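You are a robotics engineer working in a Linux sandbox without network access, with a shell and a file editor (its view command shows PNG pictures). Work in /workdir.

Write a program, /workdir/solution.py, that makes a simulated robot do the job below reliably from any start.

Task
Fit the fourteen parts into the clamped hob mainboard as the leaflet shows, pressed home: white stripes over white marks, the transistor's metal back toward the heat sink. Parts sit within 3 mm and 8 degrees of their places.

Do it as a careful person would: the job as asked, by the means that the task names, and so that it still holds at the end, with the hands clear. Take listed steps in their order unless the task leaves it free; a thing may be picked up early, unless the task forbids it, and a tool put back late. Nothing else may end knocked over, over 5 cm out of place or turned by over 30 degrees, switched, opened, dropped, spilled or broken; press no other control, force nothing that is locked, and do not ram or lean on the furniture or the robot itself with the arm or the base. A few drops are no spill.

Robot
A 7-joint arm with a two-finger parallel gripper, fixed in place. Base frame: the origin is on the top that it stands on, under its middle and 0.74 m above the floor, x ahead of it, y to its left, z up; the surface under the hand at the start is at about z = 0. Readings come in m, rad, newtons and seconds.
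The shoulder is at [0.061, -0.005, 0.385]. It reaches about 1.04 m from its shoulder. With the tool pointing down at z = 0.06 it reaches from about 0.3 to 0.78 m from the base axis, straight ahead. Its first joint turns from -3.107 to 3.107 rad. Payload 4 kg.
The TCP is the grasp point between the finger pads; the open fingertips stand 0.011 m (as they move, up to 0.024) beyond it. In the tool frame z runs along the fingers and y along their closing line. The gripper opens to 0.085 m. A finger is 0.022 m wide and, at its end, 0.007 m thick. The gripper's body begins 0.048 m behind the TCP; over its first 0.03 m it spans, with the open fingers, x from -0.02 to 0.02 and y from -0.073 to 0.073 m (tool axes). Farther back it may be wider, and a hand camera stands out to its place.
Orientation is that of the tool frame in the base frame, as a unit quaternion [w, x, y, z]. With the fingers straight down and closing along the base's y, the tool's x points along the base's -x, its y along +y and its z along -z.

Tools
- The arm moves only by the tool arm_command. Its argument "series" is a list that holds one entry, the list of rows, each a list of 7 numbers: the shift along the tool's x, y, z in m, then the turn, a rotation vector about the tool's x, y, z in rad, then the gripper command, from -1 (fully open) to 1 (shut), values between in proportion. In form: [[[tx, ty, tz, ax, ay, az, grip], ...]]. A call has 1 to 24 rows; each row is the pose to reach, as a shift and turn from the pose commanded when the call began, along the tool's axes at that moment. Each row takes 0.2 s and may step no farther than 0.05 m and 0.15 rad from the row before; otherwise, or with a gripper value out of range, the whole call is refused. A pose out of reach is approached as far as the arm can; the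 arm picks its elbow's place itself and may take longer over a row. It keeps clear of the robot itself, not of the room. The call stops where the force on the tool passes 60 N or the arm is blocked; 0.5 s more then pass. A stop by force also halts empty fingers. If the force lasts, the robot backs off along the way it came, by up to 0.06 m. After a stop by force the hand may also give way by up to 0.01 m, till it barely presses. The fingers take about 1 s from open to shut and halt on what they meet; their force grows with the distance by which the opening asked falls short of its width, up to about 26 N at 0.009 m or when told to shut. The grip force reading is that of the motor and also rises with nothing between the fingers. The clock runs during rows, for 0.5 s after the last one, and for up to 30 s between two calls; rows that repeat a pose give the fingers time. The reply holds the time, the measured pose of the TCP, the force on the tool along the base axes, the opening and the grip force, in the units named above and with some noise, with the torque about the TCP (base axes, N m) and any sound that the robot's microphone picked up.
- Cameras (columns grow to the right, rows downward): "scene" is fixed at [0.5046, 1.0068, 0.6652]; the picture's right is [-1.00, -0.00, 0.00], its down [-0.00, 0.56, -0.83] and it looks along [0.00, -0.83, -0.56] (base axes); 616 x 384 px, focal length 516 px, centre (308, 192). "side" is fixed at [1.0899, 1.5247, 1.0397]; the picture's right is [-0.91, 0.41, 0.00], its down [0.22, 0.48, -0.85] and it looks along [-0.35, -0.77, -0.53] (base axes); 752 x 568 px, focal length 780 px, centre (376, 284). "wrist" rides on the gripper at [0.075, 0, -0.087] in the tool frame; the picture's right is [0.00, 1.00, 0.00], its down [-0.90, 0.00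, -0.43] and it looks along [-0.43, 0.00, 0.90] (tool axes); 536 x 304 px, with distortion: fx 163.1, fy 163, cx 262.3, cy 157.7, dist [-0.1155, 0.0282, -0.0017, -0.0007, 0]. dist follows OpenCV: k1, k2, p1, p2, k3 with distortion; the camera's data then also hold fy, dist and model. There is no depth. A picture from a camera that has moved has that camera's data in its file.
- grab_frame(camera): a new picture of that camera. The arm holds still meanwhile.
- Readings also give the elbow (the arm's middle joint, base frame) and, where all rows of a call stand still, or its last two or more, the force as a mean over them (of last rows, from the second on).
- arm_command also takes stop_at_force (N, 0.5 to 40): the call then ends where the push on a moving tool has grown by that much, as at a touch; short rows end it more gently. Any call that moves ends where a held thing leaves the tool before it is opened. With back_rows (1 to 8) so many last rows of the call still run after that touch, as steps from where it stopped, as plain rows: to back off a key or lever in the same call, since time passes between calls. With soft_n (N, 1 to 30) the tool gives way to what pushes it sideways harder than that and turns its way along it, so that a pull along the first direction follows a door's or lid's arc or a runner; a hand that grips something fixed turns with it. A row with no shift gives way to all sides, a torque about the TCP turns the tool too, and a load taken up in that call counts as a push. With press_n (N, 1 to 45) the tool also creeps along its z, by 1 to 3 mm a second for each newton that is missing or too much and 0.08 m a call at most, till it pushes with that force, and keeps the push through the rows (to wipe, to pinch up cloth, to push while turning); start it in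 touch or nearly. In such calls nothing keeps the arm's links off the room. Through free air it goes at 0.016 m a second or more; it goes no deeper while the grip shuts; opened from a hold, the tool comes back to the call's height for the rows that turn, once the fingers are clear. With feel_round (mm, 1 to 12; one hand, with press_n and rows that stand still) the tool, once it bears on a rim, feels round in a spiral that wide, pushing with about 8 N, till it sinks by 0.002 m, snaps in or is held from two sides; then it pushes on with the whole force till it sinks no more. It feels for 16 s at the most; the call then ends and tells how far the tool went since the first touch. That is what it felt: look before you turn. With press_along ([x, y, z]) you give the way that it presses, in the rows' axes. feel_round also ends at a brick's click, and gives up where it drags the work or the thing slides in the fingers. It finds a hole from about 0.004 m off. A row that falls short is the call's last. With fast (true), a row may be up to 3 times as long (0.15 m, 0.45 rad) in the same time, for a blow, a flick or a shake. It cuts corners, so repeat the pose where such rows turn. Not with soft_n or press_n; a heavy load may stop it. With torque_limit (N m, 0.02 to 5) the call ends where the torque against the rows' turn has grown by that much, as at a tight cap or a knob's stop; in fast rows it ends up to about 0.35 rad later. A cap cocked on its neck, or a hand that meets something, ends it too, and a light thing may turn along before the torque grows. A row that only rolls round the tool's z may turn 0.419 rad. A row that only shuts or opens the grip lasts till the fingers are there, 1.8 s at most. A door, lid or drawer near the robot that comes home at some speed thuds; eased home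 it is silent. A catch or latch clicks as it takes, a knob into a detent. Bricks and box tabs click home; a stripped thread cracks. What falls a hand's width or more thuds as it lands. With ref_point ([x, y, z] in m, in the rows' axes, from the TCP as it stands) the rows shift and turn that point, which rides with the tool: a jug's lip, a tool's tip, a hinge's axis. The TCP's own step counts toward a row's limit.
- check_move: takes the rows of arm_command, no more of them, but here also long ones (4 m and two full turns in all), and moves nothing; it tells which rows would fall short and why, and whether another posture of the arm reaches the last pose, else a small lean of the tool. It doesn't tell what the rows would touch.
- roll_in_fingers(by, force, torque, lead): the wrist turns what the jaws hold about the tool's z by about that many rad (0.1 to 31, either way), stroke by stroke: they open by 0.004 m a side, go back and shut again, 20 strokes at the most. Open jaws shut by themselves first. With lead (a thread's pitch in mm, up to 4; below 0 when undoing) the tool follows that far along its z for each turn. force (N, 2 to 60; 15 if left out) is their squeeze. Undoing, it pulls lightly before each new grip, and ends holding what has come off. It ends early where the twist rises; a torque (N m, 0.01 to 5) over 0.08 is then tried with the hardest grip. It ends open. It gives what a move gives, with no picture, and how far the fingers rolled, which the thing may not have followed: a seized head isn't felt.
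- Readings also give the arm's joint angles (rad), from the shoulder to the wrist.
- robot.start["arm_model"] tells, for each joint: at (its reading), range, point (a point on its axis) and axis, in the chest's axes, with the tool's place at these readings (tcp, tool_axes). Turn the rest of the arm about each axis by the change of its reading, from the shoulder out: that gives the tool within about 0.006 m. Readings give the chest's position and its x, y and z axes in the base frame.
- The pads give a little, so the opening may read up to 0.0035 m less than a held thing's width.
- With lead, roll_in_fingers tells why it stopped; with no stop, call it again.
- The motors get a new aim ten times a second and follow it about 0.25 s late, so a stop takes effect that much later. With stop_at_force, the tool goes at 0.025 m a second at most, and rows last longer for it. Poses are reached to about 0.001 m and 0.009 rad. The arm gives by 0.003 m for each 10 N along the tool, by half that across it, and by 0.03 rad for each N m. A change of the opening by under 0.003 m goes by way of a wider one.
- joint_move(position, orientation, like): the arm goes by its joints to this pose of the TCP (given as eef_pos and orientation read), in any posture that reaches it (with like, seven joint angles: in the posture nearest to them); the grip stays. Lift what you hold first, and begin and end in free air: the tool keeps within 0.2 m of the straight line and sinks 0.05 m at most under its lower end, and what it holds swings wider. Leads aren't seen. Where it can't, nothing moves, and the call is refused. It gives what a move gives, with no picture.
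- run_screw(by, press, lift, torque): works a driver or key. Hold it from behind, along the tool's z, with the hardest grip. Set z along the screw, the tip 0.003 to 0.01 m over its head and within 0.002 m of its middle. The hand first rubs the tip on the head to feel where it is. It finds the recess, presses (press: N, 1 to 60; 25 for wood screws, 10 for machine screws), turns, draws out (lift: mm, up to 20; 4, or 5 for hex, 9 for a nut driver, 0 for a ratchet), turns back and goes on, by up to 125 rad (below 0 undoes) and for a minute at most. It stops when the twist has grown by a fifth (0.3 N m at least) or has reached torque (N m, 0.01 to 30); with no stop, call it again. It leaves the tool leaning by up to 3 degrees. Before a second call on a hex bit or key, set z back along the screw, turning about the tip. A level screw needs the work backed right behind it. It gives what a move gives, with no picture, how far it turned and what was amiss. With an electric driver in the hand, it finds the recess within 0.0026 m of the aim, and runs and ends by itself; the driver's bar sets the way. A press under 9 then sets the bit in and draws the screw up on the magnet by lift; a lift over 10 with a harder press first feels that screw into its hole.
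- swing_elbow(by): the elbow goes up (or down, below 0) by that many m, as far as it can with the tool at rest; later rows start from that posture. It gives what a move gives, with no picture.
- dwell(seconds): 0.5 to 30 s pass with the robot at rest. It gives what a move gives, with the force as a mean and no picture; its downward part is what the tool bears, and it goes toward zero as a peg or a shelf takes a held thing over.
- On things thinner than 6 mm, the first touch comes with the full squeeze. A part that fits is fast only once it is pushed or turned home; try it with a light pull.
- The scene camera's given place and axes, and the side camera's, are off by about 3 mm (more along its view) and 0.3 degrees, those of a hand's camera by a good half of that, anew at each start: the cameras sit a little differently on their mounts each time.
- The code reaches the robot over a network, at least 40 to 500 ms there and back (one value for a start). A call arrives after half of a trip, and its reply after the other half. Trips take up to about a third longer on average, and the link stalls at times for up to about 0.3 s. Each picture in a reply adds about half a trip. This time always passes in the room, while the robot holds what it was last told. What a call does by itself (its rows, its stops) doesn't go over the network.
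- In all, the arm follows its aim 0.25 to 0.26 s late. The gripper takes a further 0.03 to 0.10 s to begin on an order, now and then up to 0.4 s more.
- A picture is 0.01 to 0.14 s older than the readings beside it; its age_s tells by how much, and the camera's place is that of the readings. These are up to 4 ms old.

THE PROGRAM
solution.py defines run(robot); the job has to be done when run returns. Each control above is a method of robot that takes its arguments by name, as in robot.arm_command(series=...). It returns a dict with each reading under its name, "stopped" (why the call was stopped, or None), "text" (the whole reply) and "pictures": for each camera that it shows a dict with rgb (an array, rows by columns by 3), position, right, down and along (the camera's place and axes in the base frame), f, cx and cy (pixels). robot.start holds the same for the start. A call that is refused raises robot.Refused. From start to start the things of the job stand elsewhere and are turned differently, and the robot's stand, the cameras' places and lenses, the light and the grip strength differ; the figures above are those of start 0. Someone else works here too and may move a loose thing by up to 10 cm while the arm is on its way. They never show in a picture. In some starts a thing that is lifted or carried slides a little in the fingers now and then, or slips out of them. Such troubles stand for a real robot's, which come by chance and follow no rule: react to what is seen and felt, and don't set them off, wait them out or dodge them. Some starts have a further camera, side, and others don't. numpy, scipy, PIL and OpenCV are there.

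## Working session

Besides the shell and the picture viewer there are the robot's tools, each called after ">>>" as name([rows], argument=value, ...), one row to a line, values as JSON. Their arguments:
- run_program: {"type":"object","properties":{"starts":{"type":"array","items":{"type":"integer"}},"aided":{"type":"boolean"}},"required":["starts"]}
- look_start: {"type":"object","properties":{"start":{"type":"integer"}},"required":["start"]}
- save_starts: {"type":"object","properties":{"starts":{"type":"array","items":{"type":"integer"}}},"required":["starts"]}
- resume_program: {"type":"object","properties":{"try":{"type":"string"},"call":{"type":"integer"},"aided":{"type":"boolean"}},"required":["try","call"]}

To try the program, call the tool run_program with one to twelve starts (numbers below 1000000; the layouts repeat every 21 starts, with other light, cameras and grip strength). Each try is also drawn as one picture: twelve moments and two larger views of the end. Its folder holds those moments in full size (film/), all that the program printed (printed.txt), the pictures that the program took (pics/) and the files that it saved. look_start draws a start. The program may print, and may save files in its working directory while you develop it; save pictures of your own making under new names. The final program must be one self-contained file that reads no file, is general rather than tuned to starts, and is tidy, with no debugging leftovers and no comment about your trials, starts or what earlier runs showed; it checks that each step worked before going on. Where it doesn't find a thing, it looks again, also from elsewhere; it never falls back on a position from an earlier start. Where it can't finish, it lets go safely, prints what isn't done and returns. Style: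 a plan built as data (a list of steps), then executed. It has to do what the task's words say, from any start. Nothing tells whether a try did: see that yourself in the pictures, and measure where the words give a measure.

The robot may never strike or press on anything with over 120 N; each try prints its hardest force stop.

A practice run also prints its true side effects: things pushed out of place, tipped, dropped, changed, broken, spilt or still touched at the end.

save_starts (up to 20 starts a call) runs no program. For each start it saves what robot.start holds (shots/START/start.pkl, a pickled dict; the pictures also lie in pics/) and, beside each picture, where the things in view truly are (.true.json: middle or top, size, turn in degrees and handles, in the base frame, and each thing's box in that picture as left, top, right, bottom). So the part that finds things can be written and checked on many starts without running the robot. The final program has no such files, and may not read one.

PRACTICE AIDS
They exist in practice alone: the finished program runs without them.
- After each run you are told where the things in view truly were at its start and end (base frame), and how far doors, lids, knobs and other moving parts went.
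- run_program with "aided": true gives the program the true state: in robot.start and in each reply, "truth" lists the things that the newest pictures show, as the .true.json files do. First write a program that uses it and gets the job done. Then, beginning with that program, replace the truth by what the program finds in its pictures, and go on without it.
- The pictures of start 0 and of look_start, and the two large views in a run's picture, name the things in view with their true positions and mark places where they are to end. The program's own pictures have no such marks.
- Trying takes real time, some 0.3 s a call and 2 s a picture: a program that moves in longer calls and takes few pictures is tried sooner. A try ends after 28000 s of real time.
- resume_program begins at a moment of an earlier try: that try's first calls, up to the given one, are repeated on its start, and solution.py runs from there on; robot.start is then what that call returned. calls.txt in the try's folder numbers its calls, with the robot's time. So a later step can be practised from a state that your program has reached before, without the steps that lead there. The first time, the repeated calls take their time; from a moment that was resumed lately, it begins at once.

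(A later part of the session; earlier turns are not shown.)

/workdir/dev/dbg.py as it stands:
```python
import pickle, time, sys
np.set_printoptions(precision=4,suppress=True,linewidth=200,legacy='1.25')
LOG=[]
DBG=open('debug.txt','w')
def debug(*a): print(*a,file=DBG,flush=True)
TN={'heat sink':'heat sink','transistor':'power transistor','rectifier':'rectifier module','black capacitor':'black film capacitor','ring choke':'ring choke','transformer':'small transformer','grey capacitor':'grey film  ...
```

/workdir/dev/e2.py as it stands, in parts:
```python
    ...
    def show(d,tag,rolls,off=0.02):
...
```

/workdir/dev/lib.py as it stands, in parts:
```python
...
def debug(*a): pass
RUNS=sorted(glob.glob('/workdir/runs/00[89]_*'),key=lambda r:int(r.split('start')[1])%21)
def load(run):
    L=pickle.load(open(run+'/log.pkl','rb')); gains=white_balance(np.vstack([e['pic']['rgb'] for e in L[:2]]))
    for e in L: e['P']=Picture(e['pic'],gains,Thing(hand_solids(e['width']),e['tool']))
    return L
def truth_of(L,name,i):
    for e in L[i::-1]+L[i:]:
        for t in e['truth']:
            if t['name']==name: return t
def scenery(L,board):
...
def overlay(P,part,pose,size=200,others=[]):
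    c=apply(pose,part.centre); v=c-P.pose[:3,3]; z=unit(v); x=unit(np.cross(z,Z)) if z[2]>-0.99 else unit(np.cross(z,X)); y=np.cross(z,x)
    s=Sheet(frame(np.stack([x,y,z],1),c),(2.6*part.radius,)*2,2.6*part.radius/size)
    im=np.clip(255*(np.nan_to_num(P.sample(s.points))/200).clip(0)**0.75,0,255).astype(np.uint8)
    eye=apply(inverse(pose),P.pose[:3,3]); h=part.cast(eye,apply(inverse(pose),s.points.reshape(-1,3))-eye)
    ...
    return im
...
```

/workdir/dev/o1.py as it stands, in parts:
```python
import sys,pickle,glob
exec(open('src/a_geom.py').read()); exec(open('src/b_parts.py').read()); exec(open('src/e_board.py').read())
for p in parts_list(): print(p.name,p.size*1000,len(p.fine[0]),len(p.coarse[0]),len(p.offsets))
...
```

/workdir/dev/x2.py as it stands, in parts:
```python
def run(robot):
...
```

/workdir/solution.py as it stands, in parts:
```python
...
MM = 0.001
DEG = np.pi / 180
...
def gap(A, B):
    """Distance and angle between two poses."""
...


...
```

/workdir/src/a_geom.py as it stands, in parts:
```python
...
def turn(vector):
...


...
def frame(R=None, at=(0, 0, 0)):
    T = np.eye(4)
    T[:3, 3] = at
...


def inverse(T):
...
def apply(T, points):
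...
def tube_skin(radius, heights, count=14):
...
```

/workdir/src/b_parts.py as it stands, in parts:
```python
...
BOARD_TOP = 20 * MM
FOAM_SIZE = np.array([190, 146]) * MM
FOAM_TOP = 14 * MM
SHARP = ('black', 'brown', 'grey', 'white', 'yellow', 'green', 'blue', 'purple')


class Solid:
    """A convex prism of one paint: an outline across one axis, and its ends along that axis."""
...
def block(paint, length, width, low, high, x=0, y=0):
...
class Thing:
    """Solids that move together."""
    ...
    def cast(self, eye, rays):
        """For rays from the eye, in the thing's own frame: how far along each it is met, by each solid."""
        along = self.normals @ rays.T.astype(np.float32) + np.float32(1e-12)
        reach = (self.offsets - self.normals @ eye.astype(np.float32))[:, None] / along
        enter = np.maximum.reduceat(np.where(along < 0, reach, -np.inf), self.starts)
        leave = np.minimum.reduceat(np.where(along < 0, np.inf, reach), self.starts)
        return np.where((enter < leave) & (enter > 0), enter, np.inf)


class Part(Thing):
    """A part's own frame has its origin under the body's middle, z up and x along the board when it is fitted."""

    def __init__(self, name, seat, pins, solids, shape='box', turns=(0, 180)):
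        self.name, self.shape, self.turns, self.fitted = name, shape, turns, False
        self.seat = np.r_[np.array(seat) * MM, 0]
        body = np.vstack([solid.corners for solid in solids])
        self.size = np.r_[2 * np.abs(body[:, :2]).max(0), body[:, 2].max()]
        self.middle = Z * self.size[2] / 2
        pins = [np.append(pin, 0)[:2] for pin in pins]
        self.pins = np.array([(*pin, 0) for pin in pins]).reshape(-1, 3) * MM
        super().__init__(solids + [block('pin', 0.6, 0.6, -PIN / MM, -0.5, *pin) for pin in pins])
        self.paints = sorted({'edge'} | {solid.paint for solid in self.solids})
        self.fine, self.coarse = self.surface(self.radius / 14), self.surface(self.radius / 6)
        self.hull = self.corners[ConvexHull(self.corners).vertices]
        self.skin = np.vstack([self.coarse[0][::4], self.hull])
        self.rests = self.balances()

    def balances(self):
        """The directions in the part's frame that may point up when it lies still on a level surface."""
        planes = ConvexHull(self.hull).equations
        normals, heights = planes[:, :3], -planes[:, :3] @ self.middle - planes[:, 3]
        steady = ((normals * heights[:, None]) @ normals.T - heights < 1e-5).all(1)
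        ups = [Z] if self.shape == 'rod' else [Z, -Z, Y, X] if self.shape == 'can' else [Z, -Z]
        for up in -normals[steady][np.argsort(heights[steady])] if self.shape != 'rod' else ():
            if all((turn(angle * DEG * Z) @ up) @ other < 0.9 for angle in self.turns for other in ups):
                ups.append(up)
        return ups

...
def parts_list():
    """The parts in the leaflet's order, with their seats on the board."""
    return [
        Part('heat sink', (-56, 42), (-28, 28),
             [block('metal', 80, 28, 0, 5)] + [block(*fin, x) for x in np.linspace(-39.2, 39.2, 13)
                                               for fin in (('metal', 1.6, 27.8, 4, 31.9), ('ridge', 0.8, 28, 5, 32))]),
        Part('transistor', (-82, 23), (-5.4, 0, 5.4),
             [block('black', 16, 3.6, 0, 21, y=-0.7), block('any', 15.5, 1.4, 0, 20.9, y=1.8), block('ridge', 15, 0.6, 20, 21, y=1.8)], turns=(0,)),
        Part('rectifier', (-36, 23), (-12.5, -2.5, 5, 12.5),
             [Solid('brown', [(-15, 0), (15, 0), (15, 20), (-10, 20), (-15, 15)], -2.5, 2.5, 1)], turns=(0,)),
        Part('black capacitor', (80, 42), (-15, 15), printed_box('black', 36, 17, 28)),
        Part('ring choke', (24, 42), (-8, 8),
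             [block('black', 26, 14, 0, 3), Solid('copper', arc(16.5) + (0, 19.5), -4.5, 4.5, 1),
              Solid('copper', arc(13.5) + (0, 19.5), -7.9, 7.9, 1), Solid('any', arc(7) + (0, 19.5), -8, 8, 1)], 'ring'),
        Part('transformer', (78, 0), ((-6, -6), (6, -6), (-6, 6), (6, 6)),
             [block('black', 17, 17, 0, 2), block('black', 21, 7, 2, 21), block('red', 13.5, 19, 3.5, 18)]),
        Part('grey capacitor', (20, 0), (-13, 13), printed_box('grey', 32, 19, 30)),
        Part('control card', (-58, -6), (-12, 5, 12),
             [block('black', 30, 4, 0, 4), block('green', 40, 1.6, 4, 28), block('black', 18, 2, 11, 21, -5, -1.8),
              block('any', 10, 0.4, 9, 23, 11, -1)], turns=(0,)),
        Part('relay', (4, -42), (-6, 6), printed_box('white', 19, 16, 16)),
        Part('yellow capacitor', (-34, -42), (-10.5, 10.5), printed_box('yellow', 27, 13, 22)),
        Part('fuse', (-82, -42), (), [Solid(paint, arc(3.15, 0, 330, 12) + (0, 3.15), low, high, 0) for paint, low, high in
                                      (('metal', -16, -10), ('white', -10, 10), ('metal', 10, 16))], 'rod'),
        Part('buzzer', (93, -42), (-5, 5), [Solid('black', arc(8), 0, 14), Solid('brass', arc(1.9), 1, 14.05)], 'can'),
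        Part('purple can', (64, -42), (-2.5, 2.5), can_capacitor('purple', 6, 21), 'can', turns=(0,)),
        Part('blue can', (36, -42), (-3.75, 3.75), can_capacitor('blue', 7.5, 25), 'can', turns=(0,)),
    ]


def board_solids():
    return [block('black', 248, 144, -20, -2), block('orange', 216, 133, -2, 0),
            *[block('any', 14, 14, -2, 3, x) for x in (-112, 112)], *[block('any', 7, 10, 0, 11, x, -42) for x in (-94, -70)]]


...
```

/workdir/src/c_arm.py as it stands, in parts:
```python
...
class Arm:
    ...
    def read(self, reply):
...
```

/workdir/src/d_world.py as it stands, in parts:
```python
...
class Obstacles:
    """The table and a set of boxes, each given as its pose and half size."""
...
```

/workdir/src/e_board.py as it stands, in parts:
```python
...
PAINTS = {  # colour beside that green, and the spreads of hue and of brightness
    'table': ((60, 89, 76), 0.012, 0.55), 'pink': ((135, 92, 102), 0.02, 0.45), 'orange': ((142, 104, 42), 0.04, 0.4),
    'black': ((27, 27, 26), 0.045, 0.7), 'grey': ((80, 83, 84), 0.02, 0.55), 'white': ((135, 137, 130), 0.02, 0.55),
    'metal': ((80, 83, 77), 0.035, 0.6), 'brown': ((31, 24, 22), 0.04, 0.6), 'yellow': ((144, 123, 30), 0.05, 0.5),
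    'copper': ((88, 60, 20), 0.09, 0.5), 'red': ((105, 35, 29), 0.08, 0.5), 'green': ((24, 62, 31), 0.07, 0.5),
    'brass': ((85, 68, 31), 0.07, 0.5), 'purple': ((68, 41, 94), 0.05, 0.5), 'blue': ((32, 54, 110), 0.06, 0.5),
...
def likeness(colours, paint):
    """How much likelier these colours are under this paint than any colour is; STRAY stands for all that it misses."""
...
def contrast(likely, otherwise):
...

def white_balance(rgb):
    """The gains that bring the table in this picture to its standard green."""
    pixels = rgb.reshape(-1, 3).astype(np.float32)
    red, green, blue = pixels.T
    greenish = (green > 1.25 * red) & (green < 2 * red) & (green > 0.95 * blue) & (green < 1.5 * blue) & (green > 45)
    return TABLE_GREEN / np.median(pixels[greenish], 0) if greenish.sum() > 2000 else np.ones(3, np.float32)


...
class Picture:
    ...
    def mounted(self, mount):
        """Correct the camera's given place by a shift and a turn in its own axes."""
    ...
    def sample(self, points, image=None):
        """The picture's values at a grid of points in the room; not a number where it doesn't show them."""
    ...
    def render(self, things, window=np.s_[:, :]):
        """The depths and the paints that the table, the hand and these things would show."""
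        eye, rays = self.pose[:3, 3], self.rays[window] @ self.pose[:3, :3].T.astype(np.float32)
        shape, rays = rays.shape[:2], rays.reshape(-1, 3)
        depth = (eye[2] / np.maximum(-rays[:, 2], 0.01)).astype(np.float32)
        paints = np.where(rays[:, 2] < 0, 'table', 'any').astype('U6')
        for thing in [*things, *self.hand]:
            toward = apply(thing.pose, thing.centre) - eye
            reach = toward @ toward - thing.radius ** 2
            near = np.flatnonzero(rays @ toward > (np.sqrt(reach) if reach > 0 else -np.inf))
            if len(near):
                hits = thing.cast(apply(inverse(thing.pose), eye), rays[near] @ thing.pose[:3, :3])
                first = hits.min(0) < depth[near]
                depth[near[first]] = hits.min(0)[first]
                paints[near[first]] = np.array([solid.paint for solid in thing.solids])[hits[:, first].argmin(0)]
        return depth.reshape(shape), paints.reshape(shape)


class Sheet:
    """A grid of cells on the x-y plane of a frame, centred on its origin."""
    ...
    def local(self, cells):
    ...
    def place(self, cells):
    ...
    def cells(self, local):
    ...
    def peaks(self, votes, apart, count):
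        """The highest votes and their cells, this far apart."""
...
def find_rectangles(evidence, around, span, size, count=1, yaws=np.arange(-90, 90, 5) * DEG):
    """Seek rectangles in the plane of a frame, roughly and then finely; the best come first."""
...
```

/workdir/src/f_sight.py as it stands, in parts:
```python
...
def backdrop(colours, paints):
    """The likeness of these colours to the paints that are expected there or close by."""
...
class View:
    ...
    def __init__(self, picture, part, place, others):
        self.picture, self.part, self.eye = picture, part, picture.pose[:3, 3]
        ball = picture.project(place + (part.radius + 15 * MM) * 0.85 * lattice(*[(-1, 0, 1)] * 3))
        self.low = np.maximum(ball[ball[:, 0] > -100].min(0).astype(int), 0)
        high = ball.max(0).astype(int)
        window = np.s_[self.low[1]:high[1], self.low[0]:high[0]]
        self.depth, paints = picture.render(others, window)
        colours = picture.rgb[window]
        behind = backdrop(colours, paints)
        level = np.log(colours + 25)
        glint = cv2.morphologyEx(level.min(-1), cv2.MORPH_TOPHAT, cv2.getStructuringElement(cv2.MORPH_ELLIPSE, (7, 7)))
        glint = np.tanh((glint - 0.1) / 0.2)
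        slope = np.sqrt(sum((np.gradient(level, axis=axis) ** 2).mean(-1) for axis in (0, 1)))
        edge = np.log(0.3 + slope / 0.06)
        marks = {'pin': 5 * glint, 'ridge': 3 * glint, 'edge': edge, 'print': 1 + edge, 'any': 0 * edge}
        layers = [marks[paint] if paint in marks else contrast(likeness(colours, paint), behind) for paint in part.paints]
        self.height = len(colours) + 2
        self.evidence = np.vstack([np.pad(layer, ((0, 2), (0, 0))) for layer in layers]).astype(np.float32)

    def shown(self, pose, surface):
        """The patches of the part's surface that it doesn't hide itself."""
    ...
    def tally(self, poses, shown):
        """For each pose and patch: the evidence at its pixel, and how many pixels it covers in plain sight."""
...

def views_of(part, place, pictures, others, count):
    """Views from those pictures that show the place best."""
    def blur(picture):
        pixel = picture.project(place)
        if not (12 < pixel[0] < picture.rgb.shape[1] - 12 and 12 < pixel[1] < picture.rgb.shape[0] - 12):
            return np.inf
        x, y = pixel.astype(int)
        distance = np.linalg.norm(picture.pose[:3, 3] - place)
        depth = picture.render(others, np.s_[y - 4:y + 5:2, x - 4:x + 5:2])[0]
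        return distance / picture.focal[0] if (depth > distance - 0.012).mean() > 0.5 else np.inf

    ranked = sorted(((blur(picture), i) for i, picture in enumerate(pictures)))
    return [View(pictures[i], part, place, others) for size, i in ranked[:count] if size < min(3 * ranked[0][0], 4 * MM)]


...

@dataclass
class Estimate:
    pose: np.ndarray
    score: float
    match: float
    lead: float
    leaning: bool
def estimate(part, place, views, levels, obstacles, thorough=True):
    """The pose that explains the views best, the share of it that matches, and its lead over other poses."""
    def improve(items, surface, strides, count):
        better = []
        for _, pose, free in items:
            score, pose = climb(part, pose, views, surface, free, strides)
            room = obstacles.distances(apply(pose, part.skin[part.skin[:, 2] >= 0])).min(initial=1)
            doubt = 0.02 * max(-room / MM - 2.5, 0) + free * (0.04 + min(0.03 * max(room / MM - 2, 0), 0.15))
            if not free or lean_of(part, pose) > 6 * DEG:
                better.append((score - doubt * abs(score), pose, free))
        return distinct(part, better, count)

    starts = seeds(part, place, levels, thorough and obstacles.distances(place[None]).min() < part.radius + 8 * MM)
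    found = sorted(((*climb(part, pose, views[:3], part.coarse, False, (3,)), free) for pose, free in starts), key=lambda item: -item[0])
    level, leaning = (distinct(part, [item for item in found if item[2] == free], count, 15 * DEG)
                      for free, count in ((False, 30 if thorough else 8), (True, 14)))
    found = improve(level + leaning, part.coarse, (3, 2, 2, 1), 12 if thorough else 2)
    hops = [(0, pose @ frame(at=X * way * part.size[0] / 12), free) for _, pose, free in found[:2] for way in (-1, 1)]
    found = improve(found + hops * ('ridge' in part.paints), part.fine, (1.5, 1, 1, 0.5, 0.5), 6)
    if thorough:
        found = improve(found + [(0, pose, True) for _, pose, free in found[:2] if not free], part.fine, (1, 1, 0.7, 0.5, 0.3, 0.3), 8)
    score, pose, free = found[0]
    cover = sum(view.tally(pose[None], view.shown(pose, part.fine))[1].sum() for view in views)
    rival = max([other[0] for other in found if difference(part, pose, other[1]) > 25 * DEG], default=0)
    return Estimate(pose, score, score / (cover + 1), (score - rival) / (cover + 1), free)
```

```bash
cd /workdir && mkdir -p old/src2 && cp src/* old/src2/ && python3 - <<'E'
import re
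p='src/b_parts.py'; s=open(p).read()
s=s.replace('''        return np.where((enter < leave) & (enter > 0), enter, np.inf)

''','''        return np.where((enter < leave) & (enter > 0), enter, np.inf)

    def boxes(self):
        bounds = [(solid.corners.min(0), solid.corners.max(0)) for solid in self.solids]
        return [(self.pose @ frame(at=(low + high) / 2), (high - low) / 2) for low, high in bounds]

''',1)
s=s.replace('''    def balances(self):''','''    def boxes(self):
        return [(self.pose @ frame(at=self.middle), self.size / 2)]

    def balances(self):''',1)
s=s.replace("@ other < 0.9 for","@ other < 0.95 for")
s=s.replace('''*[block('any', 14, 14, -2, 3, x) for x in (-112, 112)], *[block('any', 7, 10, 0, 11, x, -42) for x in (-94, -70)]]
''','''*[block('any', 14, 14, -2, 3, x) for x in (-112, 112)], *[block('any', 7, 10, 0, 11, x, -42) for x in (-94, -70)],
            block('white', 9, 18, -1, 0.05, 29, -42), block('white', 8, 16, -1, 0.05, 58, -42)]


def stand_solids():
    return [block('any', 220, 360, -5, 105, 20, 45), block('any', 120, 120, 0, 500, 60), block('any', 220, 220, 0, 60)]
''')
s=s.replace("FOAM_TOP = 14 * MM\n","FOAM_TOP = 14 * MM\nLEAFLET_FOOT = np.array([420, 193]) * MM\nLEAFLET_SLANT = 27 * DEG\n")
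open(p,'w').write(s)
p='src/e_board.py'; s=open(p).read()
s=s.replace('''"""The depths and the paints that the table, the hand and these things would show."""''','''"""The depths and the paints that these things and the hand would show."""''')
s=s.replace('''        depth = (eye[2] / np.maximum(-rays[:, 2], 0.01)).astype(np.float32)
        paints = np.where(rays[:, 2] < 0, 'table', 'any').astype('U6')
''','''        depth, paints = np.full(len(rays), 9, np.float32), np.full(len(rays), 'any', 'U6')
''')
open(p,'w').write(s)
E
cat > src/g_scene.py <<'E'


# ---------------------------------------------------------------- what stands where

WORKPLACE = (1.5, 0.9)
SEARCH_ORDER = ('yellow capacitor', 'blue can', 'purple can', 'ring choke', 'transformer', 'heat sink', 'control card',
                'black capacitor', 'grey capacitor', 'rectifier', 'relay', 'buzzer', 'transistor', 'fuse')


class Scene:
    def __init__(self):
        self.parts, self.clutter, self.level = parts_list(), [], 0.0
        self.table = Thing([block('table', 4000, 4000, -30, 0)], frame())
        self.board = Thing(board_solids())
        self.foams, self.tall = [], [Thing(stand_solids(), frame())]

    def things(self, but=()):
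        """All that stands on the table, as far as its place is known."""
        return [thing for thing in (self.board, *self.foams, *self.tall, *self.parts) if thing.pose is not None and thing not in but]

    def obstacles(self, but=()):
        return Obstacles([box for thing in self.things(but) for box in thing.boxes()] + self.clutter, self.level)

    def floor(self, height=0.0):
        """The board's frame, at this height over the table."""
        return frame(self.board.pose[:3, :3], (*self.board.pose[:2, 3], self.level + height))

    def ground(self, points):
        """The height of what a thing would rest on at these points."""
        heights = np.full(points.shape[:-1], self.level)
        for pose, half in [foam.boxes()[0] for foam in self.foams] + self.board.boxes()[:2]:
            heights[(np.abs(apply(inverse(pose), points)[..., :2]) < half[:2]).all(-1)] = pose[2, 3] + half[2]
        return heights

    def on_table(self, points, margin=0.0):
        top = self.table.solids[0]
        return (apply(inverse(self.table.pose), points)[..., :2] @ top.out.T < top.offsets[:-2] - margin).all(-1)

    def map_out(self, pictures):
        """Find the table's outline, the wall, the leaflet and the foam blocks; tells whether all are there."""
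        unhidden = [np.float32(picture.render([self.table, self.tall[0]])[1] == 'table') for picture in pictures]

        def shows(points, paint):
            seen = np.array([np.where(picture.sample(points, mask) > 0.99, likeness(picture.sample(points), paint) > 1.5, np.nan)
                             for picture, mask in zip(pictures, unhidden)])
            return np.nansum(seen, 0), np.isfinite(seen).sum(0)

        def pink(points):
            count, views = shows(points, 'pink')
            return (2 * count - views) / np.maximum(views, 1)

        def covered(points):
            count, views = shows(points, 'table')
            return np.where(count > 0, -1, (views > 0) * self.on_table(points))

        sheet = Sheet(self.floor(), WORKPLACE, 5 * MM)
        green = cv2.morphologyEx(np.uint8(shows(sheet.points, 'table')[0] > 0), cv2.MORPH_OPEN, np.ones((9, 9)))
        if not green.any():
            return False
        outline = sheet.local(cv2.approxPolyDP(cv2.convexHull(cv2.findNonZero(green)), 2, True)[:, 0])
        self.table = Thing([Solid('table', outline / MM, -30, 0)], self.floor())
        self.foams = [Thing([block('pink', *FOAM_SIZE / MM, -FOAM_TOP / MM, 0)], pose)
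                      for vote, pose in find_rectangles(pink, self.floor(FOAM_TOP), WORKPLACE, FOAM_SIZE, 3) if vote > 0.55]
        vote, foot = find_rectangles(covered, self.floor() @ frame(at=0.25 * Y), (1.0, 0.5), LEAFLET_FOOT, 1, np.arange(-30, 31, 5) * DEG)[0]
        face = foot @ frame(turn(-LEAFLET_SLANT * X), -Y * LEAFLET_FOOT[1] / 2)
        wall = Thing([block('any', 3000, 100, 0, 900, y=outline[:, 1].max() / MM + 50)], self.floor())
        self.tall[1:] = [wall, Thing([block('any', LEAFLET_FOOT[0] / MM + 6, 171, 0, 300, y=84)], face)]
        debug('map', round(vote, 2), apply(inverse(self.floor()), foot[:3, 3]), len(self.foams))
        return vote > 0.4 and len(self.foams) == 2

    def judge(self, part, place, pictures, count=3, thorough=True):
        """The part's pose near this place as the pictures show it, or None if they don't show the place."""
        views = views_of(part, place, pictures, [self.table, *self.things([part])], count)
        levels = np.unique(self.ground(place + np.vstack([0 * Z, tube_skin(part.radius / 2, [0], 8)])))
        return estimate(part, place, views, levels, self.obstacles([part]), thorough) if views else None

    def match(self, part, pose, pictures):
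        """How well the pictures agree with the part at this pose, or None if they don't show it."""
        views = views_of(part, apply(pose, part.middle), pictures, [self.table, *self.things([part])], 3)
        tallies = [view.tally(pose[None], view.shown(pose, part.fine)) for view in views]
        return sum((value * cover).sum() for value, cover in tallies) / (sum(cover.sum() for _, cover in tallies) + 1) if views else None

    def spot(self, pictures, around, span):
        """Give a rough pose to the missing parts that the pictures show in this area."""
        sheet = Sheet(frame(self.board.pose[:3, :3], around), span, 2.5 * MM)
        points = np.dstack([sheet.points[..., :2], self.ground(sheet.points) + 5 * MM])
        samples = []
        for picture in pictures:
            depth, paints = picture.render([self.table, *self.things()])
            rays = picture.pose[:3, 3] - points
            distance = np.linalg.norm(rays, axis=-1)
            plain = picture.sample(points, depth * (paints != 'any')) > distance - 5 * MM
            samples.append((np.nan_to_num(picture.sample(points)), np.nan_to_num(picture.sample(points, backdrop(picture.rgb, paints)), nan=1),
                            np.float32(plain * rays[..., 2] / distance ** 3)))
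        total = sum(weight for _, _, weight in samples) + 3
        for part in sorted(self.parts, key=lambda part: SEARCH_ORDER.index(part.name)):
            if part.pose is not None:
                continue
            paints = [paint for paint in part.paints if paint in PAINTS]
            evidence = sum(weight * (1 + contrast(np.max([likeness(colours, paint) for paint in paints], 0), behind))
                           for colours, behind, weight in samples) / total / 2
            telling = sum(weight * (1 + contrast(likeness(colours, part.telling), behind)) for colours, behind, weight in samples) / total / 2
            size = np.prod(np.sort(part.size)[:2]) ** 0.5 / 3 / sheet.cell
            votes = cv2.GaussianBlur(evidence + telling, (0, 0), size) - cv2.GaussianBlur(evidence + telling, (0, 0), part.radius * 1.3 / sheet.cell)
            for other in self.parts:
                if other.pose is not None:
                    cv2.fillConvexPoly(votes, cv2.convexHull(np.int32(sheet.cells(apply(inverse(sheet.pose) @ other.pose, other.hull)).round())), 0)
            found = []
            for vote, (x, y) in sheet.peaks(votes, part.radius, 4):
                if vote > max(0.1, 0.5 * votes.max()):
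                    guess = self.judge(part, points[y, x] + Z * (part.size.min() / 2 - 5 * MM), pictures, thorough=False)
                    if guess:
                        found.append((vote, guess))
            debug('spot', part.name, [(round(float(v), 2), round(g.score), round(g.match, 2), apply(inverse(self.floor()), g.pose[:3, 3]).round(3)[:2].tolist()) for v, g in found])
            found = [(vote, guess) for vote, guess in found if guess.match > 0.15]
            if found:
                part.pose = max(found, key=lambda item: item[0] * item[1].match)[1].pose
E
python3 - <<'E'
p='/workdir/src/b_parts.py'; s=open(p).read()
s=s.replace('''        self.hull = self.corners[''','''        areas = np.bincount(self.fine[2], np.linalg.norm(self.fine[1], axis=1), len(self.paints))
        self.telling = max((area * (1 if paint == 'black' else 3), paint) for area, paint in zip(areas, self.paints) if paint in PAINTS)[1]
        self.hull = self.corners[''')
open(p,'w').write(s)
E
cat > dev/t5.py <<'E'
exec(open('/workdir/dev/lib.py').read())
from multiprocessing import Pool
def one(run):
    global debug
    log=[]; debug=lambda *a: log.append(a)
    L=load(run); board,mount=pickle.load(open(run+'/cal.pkl','rb'))
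    idx=[i for i,e in enumerate(L) if e['tag'] in('b0','cal','survey')]; Ps=[L[i]['P'].mounted(mount) for i in idx]
    S=Scene(); S.board.pose=board; S.level=board[2,3]-BOARD_TOP; t0=time.time()
    ok=S.map_out(Ps); t1=time.time()
    S.spot(Ps,board[:3,3],(1.2,0.8)); t2=time.time()
    out=[f"{run[-8:]} {ok} {log[0]} {t1-t0:.0f}s {t2-t1:.0f}s"]
    ref=scenery(L,board)
    for f in S.foams:
        r=min(ref[1:],key=lambda r:np.linalg.norm(r.pose[:2,3]-f.pose[:2,3])); out[0]+=' foam %.1f/%.1f'%(np.linalg.norm(r.pose[:2,3]-f.pose[:2,3])*1000,(gap(r.pose,f.pose)[1]/DEG+90)%180-90)
    t=[t for e in L for t in e['truth'] if t['name']=='leaflet' and abs(apply(inverse(board),t['centre'])[0])<0.2][0]; out[0]+=' leaf '+str(apply(inverse(board),t['centre'])[:2].round(3))
    for p in S.parts:
        t=truth_of(L,TN[p.name],idx[-1]); e=np.inf if p.pose is None else np.linalg.norm((apply(p.pose,p.centre)-t['centre'])[:2])*1000
        l=[a for a in log if a[0]=='spot' and a[1]==p.name][0][2]; l.sort(key=lambda a:-a[0]*a[2])
        if e>8 or l[0][2]<0.25 or (len(l)>1 and l[1][0]*l[1][2]>0.7*l[0][0]*l[0][2]): out.append(f"   {'BAD' if e>8 else '   '} {p.name} {e:.0f} {apply(inverse(board),t['centre']).round(3)} {l}")
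    return '\n'.join(out)
runs=RUNS if sys.argv[1]=='all' else [r for r in RUNS if r.split('start')[1] in sys.argv[1].split(',')]
with Pool(2) as pool:
    for o in pool.imap(one,runs): print(o,flush=True)
E
python3 -c "
exec(open('/workdir/dev/lib.py').read())
for p in parts_list(): print(p.name,p.telling,[tuple(r.round(2)) for r in p.rests])
"; time python3 dev/t5.py 1,2,3,7
```

```text
heat sink metal [(0.0, 0.0, 1.0), (-0.0, -0.0, -1.0), (-0.0, 1.0, 0.0), (0.0, 0.4, 0.92), (-1.0, -0.0, -0.0)]
transistor black [(0.0, 0.0, 1.0), (-0.0, -0.0, -1.0), (-0.0, 1.0, -0.0), (0.0, -1.0, 0.0), (1.0, -0.0, -0.0), (-1.0, 0.0, 0.0)]
rectifier brown [(0.0, 0.0, 1.0), (-0.0, -0.0, -1.0), (-0.0, 1.0, 0.0), (0.0, -1.0, -0.0), (0.71, 0.0, -0.71), (-1.0, 0.0, 0.0), (1.0, 0.0, 0.0)]
black capacitor black [(0.0, 0.0, 1.0), (-0.0, -0.0, -1.0), (-0.0, 1.0, -0.0), (-1.0, -0.0, -0.0)]
ring choke copper [(0.0, 0.0, 1.0), (-0.0, -0.0, -1.0), (-0.0, -1.0, -0.0), (-0.98, 0.0, 0.18), (-0.98, 0.0, -0.2), (0.83, 0.0, -0.56), (-0.56, 0.0, -0.83)]
transformer red [(0.0, 0.0, 1.0), (-0.0, -0.0, -1.0), (-0.0, 1.0, -0.0), (-1.0, 0.0, 0.0), (-0.0, 0.45, -0.89), (-0.93, -0.37, -0.0), (-0.93, 0.37, -0.0)]
grey capacitor grey [(0.0, 0.0, 1.0), (-0.0, -0.0, -1.0), (-0.0, 1.0, -0.0), (-1.0, -0.0, -0.0)]
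control card green [(0.0, 0.0, 1.0), (-0.0, -0.0, -1.0), (0.0, -1.0, -0.05), (-0.0, 1.0, -0.0), (-1.0, 0.0, 0.0), (1.0, -0.0, -0.0), (0.79, 0.0, 0.61), (-0.79, 0.0, 0.61)]
relay white [(0.0, 0.0, 1.0), (-0.0, -0.0, -1.0), (-0.0, 1.0, -0.0), (-1.0, -0.0, -0.0), (0.0, 0.61, 0.79)]
yellow capacitor yellow [(0.0, 0.0, 1.0), (-0.0, -0.0, -1.0), (-0.0, 1.0, -0.0), (-1.0, -0.0, -0.0)]
fuse white [(0.0, 0.0, 1.0)]
buzzer black [(0.0, 0.0, 1.0), (-0.0, -0.0, -1.0), (0.0, 1.0, 0.0), (1.0, 0.0, 0.0), (-0.83, 0.56, -0.0), (-0.56, -0.83, -0.0), (-0.83, -0.56, -0.0), (0.56, -0.83, 0.0), (-0.0, -0.61, 0.79)]
purple can purple [(0.0, 0.0, 1.0), (-0.0, -0.0, -1.0), (0.0, 1.0, 0.0), (1.0, 0.0, 0.0), (-0.56, 0.83, -0.0), (-0.83, 0.56, -0.0), (0.56, 0.83, 0.0), (-0.83, -0.56, 0.0), (0.56, -0.83, -0.0), (-0.98, 0.2, 0.0), (-0.98, -0.2, -0.0), (-0.56, -0.83, 0.0), (0.2, -0.98, 0.0), (-0.2, -0.98, 0.0), (0.93, -0.36, -0.0), (0.93, 0.36, 0.0)]
blue can blue [(0.0, 0.0, 1.0), (-0.0, -0.0, -1.0), (0.0, 1.0, 0.0), (1.0, 0.0, 0.0), (-0.98, 0.2, 0.0), (-0.2, -0.98, 0.0), (-0.98, -0.2, -0.0), (0.2, -0.98, -0.0), (0.56, 0.83, 0.0), (-0.83, 0.56, -0.0), (-0.56, -0.83, 0.0), (-0.83, -0.56, 0.0), (0.56, -0.83, 0.0), (-0.56, 0.83, -0.0), (0.93, -0.36, 0.0), (0.93, 0.36, 0.0)]
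8_start1 True ('map', 0.82, array([-0.001 ,  0.2585,  0.    ]), 2) 6s 45s foam 1.5/0.1 foam 1.5/0.1 leaf [-0.001  0.255]
   BAD transistor 450 [-0.317 -0.006  0.001] [(0.92, 118, 0.46, [0.125, -0.008]), (1.02, 368, 0.35, [-0.026, 0.004]), (0.99, 63, 0.34, [0.552, -0.056]), (0.87, 64, 0.22, [-0.491, 0.008])]
       black capacitor 6 [ 0.265 -0.013 -0.012] [(1.0, 446, 0.58, [0.281, -0.01]), (1.09, 348, 0.4, [-0.267, 0.143]), (0.81, 28, 0.07, [0.546, -0.05]), (0.81, 11, 0.03, [0.217, 0.064])]
   BAD ring choke 8 [-0.143 -0.074 -0.005] [(0.98, 363, 0.47, [-0.121, -0.069]), (0.75, 163, 0.38, [0.539, -0.005]), (0.75, 185, 0.32, [0.549, 0.131]), (0.75, 140, 0.21, [0.484, 0.075])]
       yellow capacitor 1 [-0.277 -0.135 -0.014] [(1.2, 345, 0.61, [-0.279, -0.142]), (0.96, 422, 0.54, [-0.143, -0.073])]
   BAD buzzer 454 [ 0.14  -0.011 -0.011] [(0.68, 65, 0.71, [0.59, -0.026]), (0.76, 67, 0.41, [0.537, -0.049]), (0.61, 188, 0.49, [0.138, -0.011]), (0.57, 11, 0.29, [-0.041, 0.121])]
8_start2 True ('map', 0.78, array([0.034 , 0.2695, 0.    ]), 2) 9s 61s foam 0.7/0.1 foam 0.9/0.9 leaf [0.034 0.266]
       heat sink 0 [-0.365 -0.195 -0.001] [(0.91, 1422, 0.79, [-0.365, -0.196]), (1.12, 1179, 0.6, [-0.365, -0.196]), (1.03, 260, 0.17, [0.107, 0.161]), (1.24, -431, -0.14, [-0.118, -0.118])]
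   BAD transistor 364 [-0.317 -0.004  0.002] [(1.04, 239, 0.43, [0.041, 0.097]), (1.01, 241, 0.43, [0.042, 0.097]), (1.08, 76, 0.3, [0.214, 0.102]), (0.85, 15, 0.29, [0.262, 0.009])]
       transformer 1 [-0.082  0.116 -0.006] [(0.78, 411, 0.47, [-0.083, 0.116]), (0.7, 163, 0.41, [0.123, 0.132]), (0.67, 296, 0.3, [-0.116, -0.116]), (0.69, 11, 0.04, [0.485, 0.081])]
       control card 0 [0.269 0.006 0.005] [(0.76, 307, 0.44, [0.269, 0.006]), (0.77, 74, 0.37, [0.175, -0.077]), (0.91, 90, 0.3, [0.112, 0.131]), (0.86, 83, 0.07, [-0.119, -0.112])]
   BAD buzzer 358 [ 0.214  0.102 -0.01 ] [(0.65, 45, 0.55, [0.538, -0.046]), (0.75, 100, 0.33, [0.213, 0.102]), (0.59, 8, 0.27, [0.171, -0.068]), (0.62, 62, 0.12, [0.038, 0.095])]
8_start3 True ('map', 0.83, array([-0.055 ,  0.2535,  0.    ]), 2) 8s 52s foam 3.3/0.1 foam 0.2/0.1 leaf [-0.055  0.25 ]
   BAD heat sink 9 [-0.126 -0.215 -0.002] [(1.16, 1246, 0.71, [-0.124, -0.223]), (1.02, 1516, 0.8, [-0.127, -0.216]), (1.28, 102, 0.05, [-0.181, 0.075]), (1.02, -364, -0.25, [0.384, 0.198])]
   BAD transistor 465 [-0.317 -0.005  0.001] [(1.2, 186, 0.28, [0.145, 0.037]), (0.89, 255, 0.24, [-0.009, 0.013]), (0.91, 27, 0.15, [0.26, -0.052])]
       black capacitor 2 [ 0.381  0.198 -0.012] [(1.22, 510, 0.46, [0.371, 0.199]), (1.07, 701, 0.52, [-0.201, 0.091]), (0.89, -110, -0.15, [0.335, 0.083])]
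       transformer 1 [-0.154 -0.125 -0.007] [(0.7, 260, 0.44, [-0.154, -0.127]), (0.68, 176, 0.35, [0.38, 0.189]), (0.68, 60, 0.28, [0.542, 0.131]), (0.63, 61, 0.14, [0.484, 0.069])]
   BAD buzzer 156 [ 0.143  0.046 -0.013] [(0.56, 9, 1.23, [0.26, -0.052]), (0.79, 288, 0.51, [0.143, 0.04]), (0.56, 2, 0.22, [0.38, 0.209])]
8_start7 True ('map', 0.84, array([-0.012 ,  0.2675,  0.    ]), 2) 9s 48s foam 1.4/0.1 foam 2.9/0.1 leaf [-0.011  0.265]
   BAD transistor 529 [-0.316 -0.005  0.001] [(1.2, 163, 0.46, [0.205, 0.085]), (0.95, 42, 0.44, [0.531, -0.043]), (0.92, 75, 0.29, [0.333, 0.082]), (0.96, 14, 0.06, [0.337, 0.086])]
       transformer 3 [-0.147  0.034 -0.006] [(0.75, 401, 0.51, [-0.137, 0.03]), (0.7, 230, 0.43, [0.403, 0.087]), (0.69, 93, 0.42, [0.535, 0.128]), (0.66, 208, 0.31, [0.082, 0.133])]
   BAD control card 338 [0.252 0.025 0.004] [(0.82, 145, 0.19, [-0.067, -0.086]), (0.92, 154, 0.15, [0.394, 0.085]), (0.79, 50, 0.16, [0.535, -0.048]), (0.9, 58, 0.11, [0.103, 0.137])]
       fuse 0 [ 0.338  0.089 -0.018] [(1.45, 118, 0.76, [0.337, 0.088]), (1.3, 148, 0.79, [0.337, 0.088]), (1.03, 101, 0.29, [-0.119, -0.056]), (1.02, 2, 0.15, [0.548, -0.038])]
   BAD buzzer 360 [ 0.207  0.085 -0.011] [(0.81, 133, 0.63, [0.535, -0.054]), (0.84, 230, 0.57, [0.206, 0.085]), (0.6, 133, 0.64, [0.534, -0.05]), (0.6, -22, -0.26, [0.09, 0.14])]
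real	2m11.022s
user	3m56.889s
sys	0m4.757s
```

```bash
cd /workdir && python3 - <<'E'
p='src/b_parts.py'; s=open(p).read()
s=s.replace("if all((turn(angle * DEG * Z) @ up) @ other < 0.95 for angle in self.turns for other in ups):",
"if abs(up[2]) < 0.95 and all((turn(angle * DEG * Z) @ up) @ other < 0.9 for angle in self.turns for other in ups[2:]):")
open(p,'w').write(s)
p='src/e_board.py'; s=open(p).read()
s=s.replace('''def white_balance(rgb):''','''def purities(colours, behind):
    """For each paint, how far these colours may be taken for it rather than for another paint or the backdrop."""
    likely = {paint: likeness(colours, paint) for paint in PAINTS}
    best = np.maximum(np.max(list(likely.values()), 0) / 4, behind)
    return {paint: value / (value + best) for paint, value in likely.items()}


def white_balance(rgb):''')
open(p,'w').write(s)
p='src/f_sight.py'; s=open(p).read()
s=s.replace('''        window = np.s_[self.low[1]:high[1], self.low[0]:high[0]]
        self.depth, paints = picture.render(others, window)
        colours = picture.rgb[window]
        behind = backdrop(colours, paints)
''','''        self.window = np.s_[self.low[1]:high[1], self.low[0]:high[0]]
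        self.depth, paints = picture.render(others, self.window)
        colours = picture.rgb[self.window]
        behind = backdrop(colours, paints)
        self.purity, self.strange = purities(colours, behind), 1 / (1 + (behind / 1.5) ** 2)
''')
s=s.replace('''

def views_of(''','''
    def agreement(self, pose):
        """The pixels that bear out the part at this pose, and those that it would cover or leave unexplained round it."""
        depth, paints = self.picture.render([Thing(self.part.solids, pose)], self.window)
        covered = depth < self.depth
        core = covered & np.isin(paints, list(PAINTS))
        scale = self.picture.focal[0] / np.linalg.norm(self.eye - apply(pose, self.part.middle))
        away = cv2.distanceTransform(np.uint8(~covered), cv2.DIST_L2, 3)
        borne = sum(self.purity[paint][core & (paints == paint)].sum() for paint in np.unique(paints[core]))
        return borne, core.sum() + self.strange[(away > 1.5) & (away < 1.5 + 7 * MM * scale)].sum() + 15


def views_of(''')
s=s.replace('''@dataclass
class Estimate:
    pose: np.ndarray
    score: float
    match: float
''','''def fit_of(pose, views):
    """From 0 to about 0.7: how well the part at this pose accounts for what the views show."""
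    borne, claimed = np.sum([view.agreement(pose) for view in views], 0)
    return borne / claimed


@dataclass
class Estimate:
    pose: np.ndarray
    fit: float
    match: float
''')
s=s.replace("return Estimate(pose, score, score / (cover + 1)","return Estimate(pose, fit_of(pose, views), score / (cover + 1)")
open(p,'w').write(s)
p='src/g_scene.py'; s=open(p).read()
a=s.index("        samples = []"); b=s.index("            for other in self.parts:")
s=s[:a]+'''        shares, total = dict.fromkeys(PAINTS, 0), 3
        for picture in pictures:
            depth, paints = picture.render([self.table, *self.things()])
            rays = picture.pose[:3, 3] - points
            distance = np.linalg.norm(rays, axis=-1)
            weight = np.float32((picture.sample(points, depth * (paints != 'any')) > distance - 5 * MM) * rays[..., 2] / distance ** 3)
            for paint, purity in purities(picture.rgb, backdrop(picture.rgb, paints)).items():
                shares[paint] += weight * np.nan_to_num(picture.sample(points, purity))
            total += weight
        for part in sorted(self.parts, key=lambda part: SEARCH_ORDER.index(part.name)):
            if part.pose is not None:
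                continue
            evidence, size = shares[part.telling] / total, np.prod(np.sort(part.size)[:2]) ** 0.5 / 3 / sheet.cell
            votes = cv2.GaussianBlur(evidence, (0, 0), size) - cv2.GaussianBlur(evidence, (0, 0), part.radius * 1.3 / sheet.cell)
'''+s[b:]
s=s.replace("if vote > max(0.1, 0.5 * votes.max()):","if vote > max(0.03, 0.3 * votes.max()):").replace("sheet.peaks(votes, part.radius, 4)","sheet.peaks(votes, part.radius + 5 * MM, 6)")
s=s.replace("round(g.score), round(g.match, 2)","round(g.match, 2), round(g.fit, 2)").replace("guess.match > 0.15","guess.fit > 0.1").replace("item[0] * item[1].match","item[1].fit")
open(p,'w').write(s)
p='dev/t5.py'; s=open(p).read()
s=s.replace("l.sort(key=lambda a:-a[0]*a[2])","l.sort(key=lambda a:-a[2])").replace("if e>8 or l[0][2]<0.25 or (len(l)>1 and l[1][0]*l[1][2]>0.7*l[0][0]*l[0][2])","if e>8 or l[0][2]<0.25 or (len(l)>1 and l[1][2]>0.75*l[0][2])").replace("{l}","{l[:4]}")
open(p,'w').write(s)
E
time python3 dev/t5.py 1,2,3,7
```

```text
8_start1 True ('map', 0.82, array([-0.001 ,  0.2585,  0.    ]), 2) 8s 61s foam 1.5/0.1 foam 1.5/0.1 leaf [-0.001  0.255]
   BAD transistor 864 [-0.317 -0.006  0.001] [(0.42, 0.34, 0.52, [0.552, -0.056]), (0.32, 0.17, 0.35, [0.279, -0.011]), (0.29, 0.06, 0.33, [-0.031, 0.066]), (0.3, 0.13, 0.27, [0.121, 0.065])]
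       black capacitor 6 [ 0.265 -0.013 -0.012] [(0.42, 0.58, 0.52, [0.281, -0.01]), (0.25, 0.05, 0.43, [0.11, -0.067]), (0.22, 0.0, 0.42, [0.099, 0.027]), (0.37, 0.07, 0.39, [0.546, -0.05])]
       ring choke 5 [-0.143 -0.074 -0.005] [(0.41, 0.38, 0.51, [-0.125, -0.064]), (0.38, 0.38, 0.47, [0.539, -0.005]), (0.37, 0.32, 0.46, [0.549, 0.131]), (0.3, 0.23, 0.36, [0.491, 0.094])]
       fuse 1 [-0.023  0.011  0.002] [(0.62, 0.67, 0.58, [-0.022, 0.012]), (0.52, 0.56, 0.49, [-0.486, 0.005]), (0.49, 0.15, 0.35, [-0.118, 0.054]), (0.44, 0.15, 0.2, [0.118, -0.056])]
       buzzer 6 [ 0.14  -0.011 -0.011] [(0.28, 0.51, 0.54, [0.132, -0.01]), (0.34, 0.41, 0.53, [0.537, -0.049]), (0.2, 0.22, 0.42, [0.114, 0.043]), (0.21, 0.12, 0.39, [0.122, 0.061])]
8_start2 True ('map', 0.78, array([0.034 , 0.2695, 0.    ]), 2) 7s 60s foam 0.7/0.1 foam 0.9/0.9 leaf [0.034 0.266]
       heat sink 4 [-0.365 -0.195 -0.001] [(0.29, 0.59, 0.48, [-0.365, -0.199]), (0.32, 0.64, 0.47, [-0.358, -0.194]), (0.36, 0.17, 0.43, [0.107, 0.161]), (0.28, -0.31, 0.29, [-0.119, 0.025])]
   BAD transistor 888 [-0.317 -0.004  0.002] [(0.35, 0.2, 0.51, [0.568, -0.088]), (0.37, 0.21, 0.5, [0.54, -0.041]), (0.49, 0.3, 0.46, [0.214, 0.102]), (0.31, 0.18, 0.26, [0.115, -0.068])]
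       black capacitor 0 [ 0.115  0.136 -0.011] [(0.53, 0.54, 0.59, [0.106, 0.128]), (0.28, 0.04, 0.46, [0.108, -0.041]), (0.24, 0.08, 0.36, [0.098, 0.049]), (0.34, 0.1, 0.33, [0.543, -0.048])]
       ring choke 1 [-0.367  0.136 -0.012] [(0.32, 0.53, 0.53, [-0.357, 0.145]), (0.3, 0.33, 0.51, [0.518, 0.018]), (0.17, -0.11, 0.44, [0.076, 0.04]), (0.25, 0.37, 0.42, [0.515, 0.022])]
   BAD buzzer 359 [ 0.214  0.102 -0.01 ] [(0.29, 0.52, 0.52, [0.537, -0.059]), (0.33, 0.33, 0.5, [0.213, 0.102]), (0.23, 0.11, 0.41, [0.121, -0.061]), (0.22, 0.1, 0.41, [0.57, -0.089])]
8_start3 True ('map', 0.83, array([-0.055 ,  0.2535,  0.    ]), 2) 7s 64s foam 3.3/0.1 foam 0.2/0.1 leaf [-0.055  0.25 ]
   BAD transistor 444 [-0.317 -0.005  0.001] [(0.26, 0.33, 0.4, [0.125, 0.036]), (0.32, 0.35, 0.3, [0.133, -0.072]), (0.25, 0.29, 0.25, [0.232, -0.051]), (0.42, 0.15, 0.21, [0.254, -0.044])]
       ring choke 1 [-0.019 -0.155 -0.013] [(0.35, 0.49, 0.49, [-0.011, -0.168]), (0.33, 0.34, 0.45, [0.536, 0.135]), (0.28, 0.4, 0.43, [0.512, 0.024]), (0.32, 0.25, 0.39, [0.493, 0.036])]
       grey capacitor 1 [-0.187  0.093 -0.011] [(0.54, 0.83, 0.72, [-0.183, 0.103]), (0.39, 0.09, 0.56, [-0.104, -0.032]), (0.38, 0.05, 0.51, [0.117, 0.051]), (0.34, 0.1, 0.48, [-0.12, -0.064])]
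       blue can 1 [ 0.17   0.104 -0.014] [(0.45, 0.82, 0.71, [0.161, 0.104]), (0.16, 0.82, 0.71, [0.161, 0.104])]
8_start7 True ('map', 0.84, array([-0.012 ,  0.2675,  0.    ]), 2) 9s 71s foam 1.4/0.1 foam 2.9/0.1 leaf [-0.011  0.265]
   BAD transistor 860 [-0.316 -0.005  0.001] [(0.35, 0.67, 0.46, [0.537, -0.045]), (0.43, 0.62, 0.45, [0.541, -0.044]), (0.28, 0.31, 0.4, [0.122, 0.004]), (0.33, 0.47, 0.31, [-0.316, -0.004])]
       ring choke 1 [-0.33   0.216 -0.013] [(0.38, 0.54, 0.55, [-0.334, 0.229]), (0.36, 0.39, 0.46, [0.53, 0.122]), (0.33, 0.25, 0.42, [0.535, 0.027]), (0.33, 0.15, 0.35, [0.483, 0.058])]
       grey capacitor 1 [-0.069 -0.1   -0.011] [(0.51, 0.74, 0.63, [-0.082, -0.102]), (0.36, 0.14, 0.54, [-0.119, -0.031]), (0.32, -0.01, 0.44, [0.117, -0.034]), (0.35, 0.12, 0.41, [-0.12, 0.03])]
real	2m32.767s
user	4m45.511s
sys	0m3.690s
```

```bash
cd /workdir && cat > dev/s2.py <<'E'
exec(open('/workdir/dev/lib.py').read())
tiles=[]
for run in [r for r in RUNS if r.split('start')[1] in sys.argv[1].split(',')]:
    L=load(run); board,mount=pickle.load(open(run+'/cal.pkl','rb')); est=pickle.load(open(run+'/est.pkl','rb'))
    Ps=[e['P'].mounted(mount) for e in L if e['tag'] in('b0','cal','survey')]
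    S=Scene(); S.board.pose=board; S.level=board[2,3]-BOARD_TOP; S.map_out(Ps)
    for p in S.parts:
        if p.name in ('transistor','buzzer'):
            pose=est[p.name]; V=views_of(p,apply(pose,p.middle),Ps,[S.table,*S.things()],4)
            print(run[-7:],p.name,[np.round(v.agreement(pose)) for v in V],fit_of(pose,V),S.match(p,pose,Ps))
            tiles+=([overlay(v.picture,p,pose,150) for v in V]+[np.zeros((150,150,3),np.uint8)]*4)[:4]
sheet(tiles,8)
E
python3 dev/s2.py 1,2,3,7
```

```text
_start1 transistor [array([ 2., 43.]), array([ 39., 111.]), array([ 36., 145.]), array([ 6., 53.])] 0.23465980390035704 0.18441088
_start1 buzzer [array([ 92., 179.]), array([ 78., 164.]), array([ 64., 130.]), array([32., 70.])] 0.48983767678059664 0.4530895
_start2 transistor [array([ 9., 72.]), array([ 34., 136.]), array([ 0., 18.])] 0.19039764238879872 0.14412549
_start2 buzzer [array([127., 217.]), array([ 72., 154.]), array([ 59., 150.])] 0.49244315048739207 0.32171828
_start3 transistor [array([ 8., 42.]), array([ 59., 134.]), array([ 36., 133.]), array([ 3., 49.])] 0.29525591284052005 0.39136174
_start3 buzzer [array([458., 737.]), array([ 48., 116.]), array([ 58., 150.]), array([134., 243.])] 0.5608071238925614 0.4785514
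_start7 transistor [array([17., 68.]), array([ 31., 105.])] 0.2730149419152439 0.3303904
_start7 buzzer [array([175., 289.]), array([ 77., 138.]), array([118., 206.]), array([41., 95.])] 0.5648219126881272 0.5056988
```

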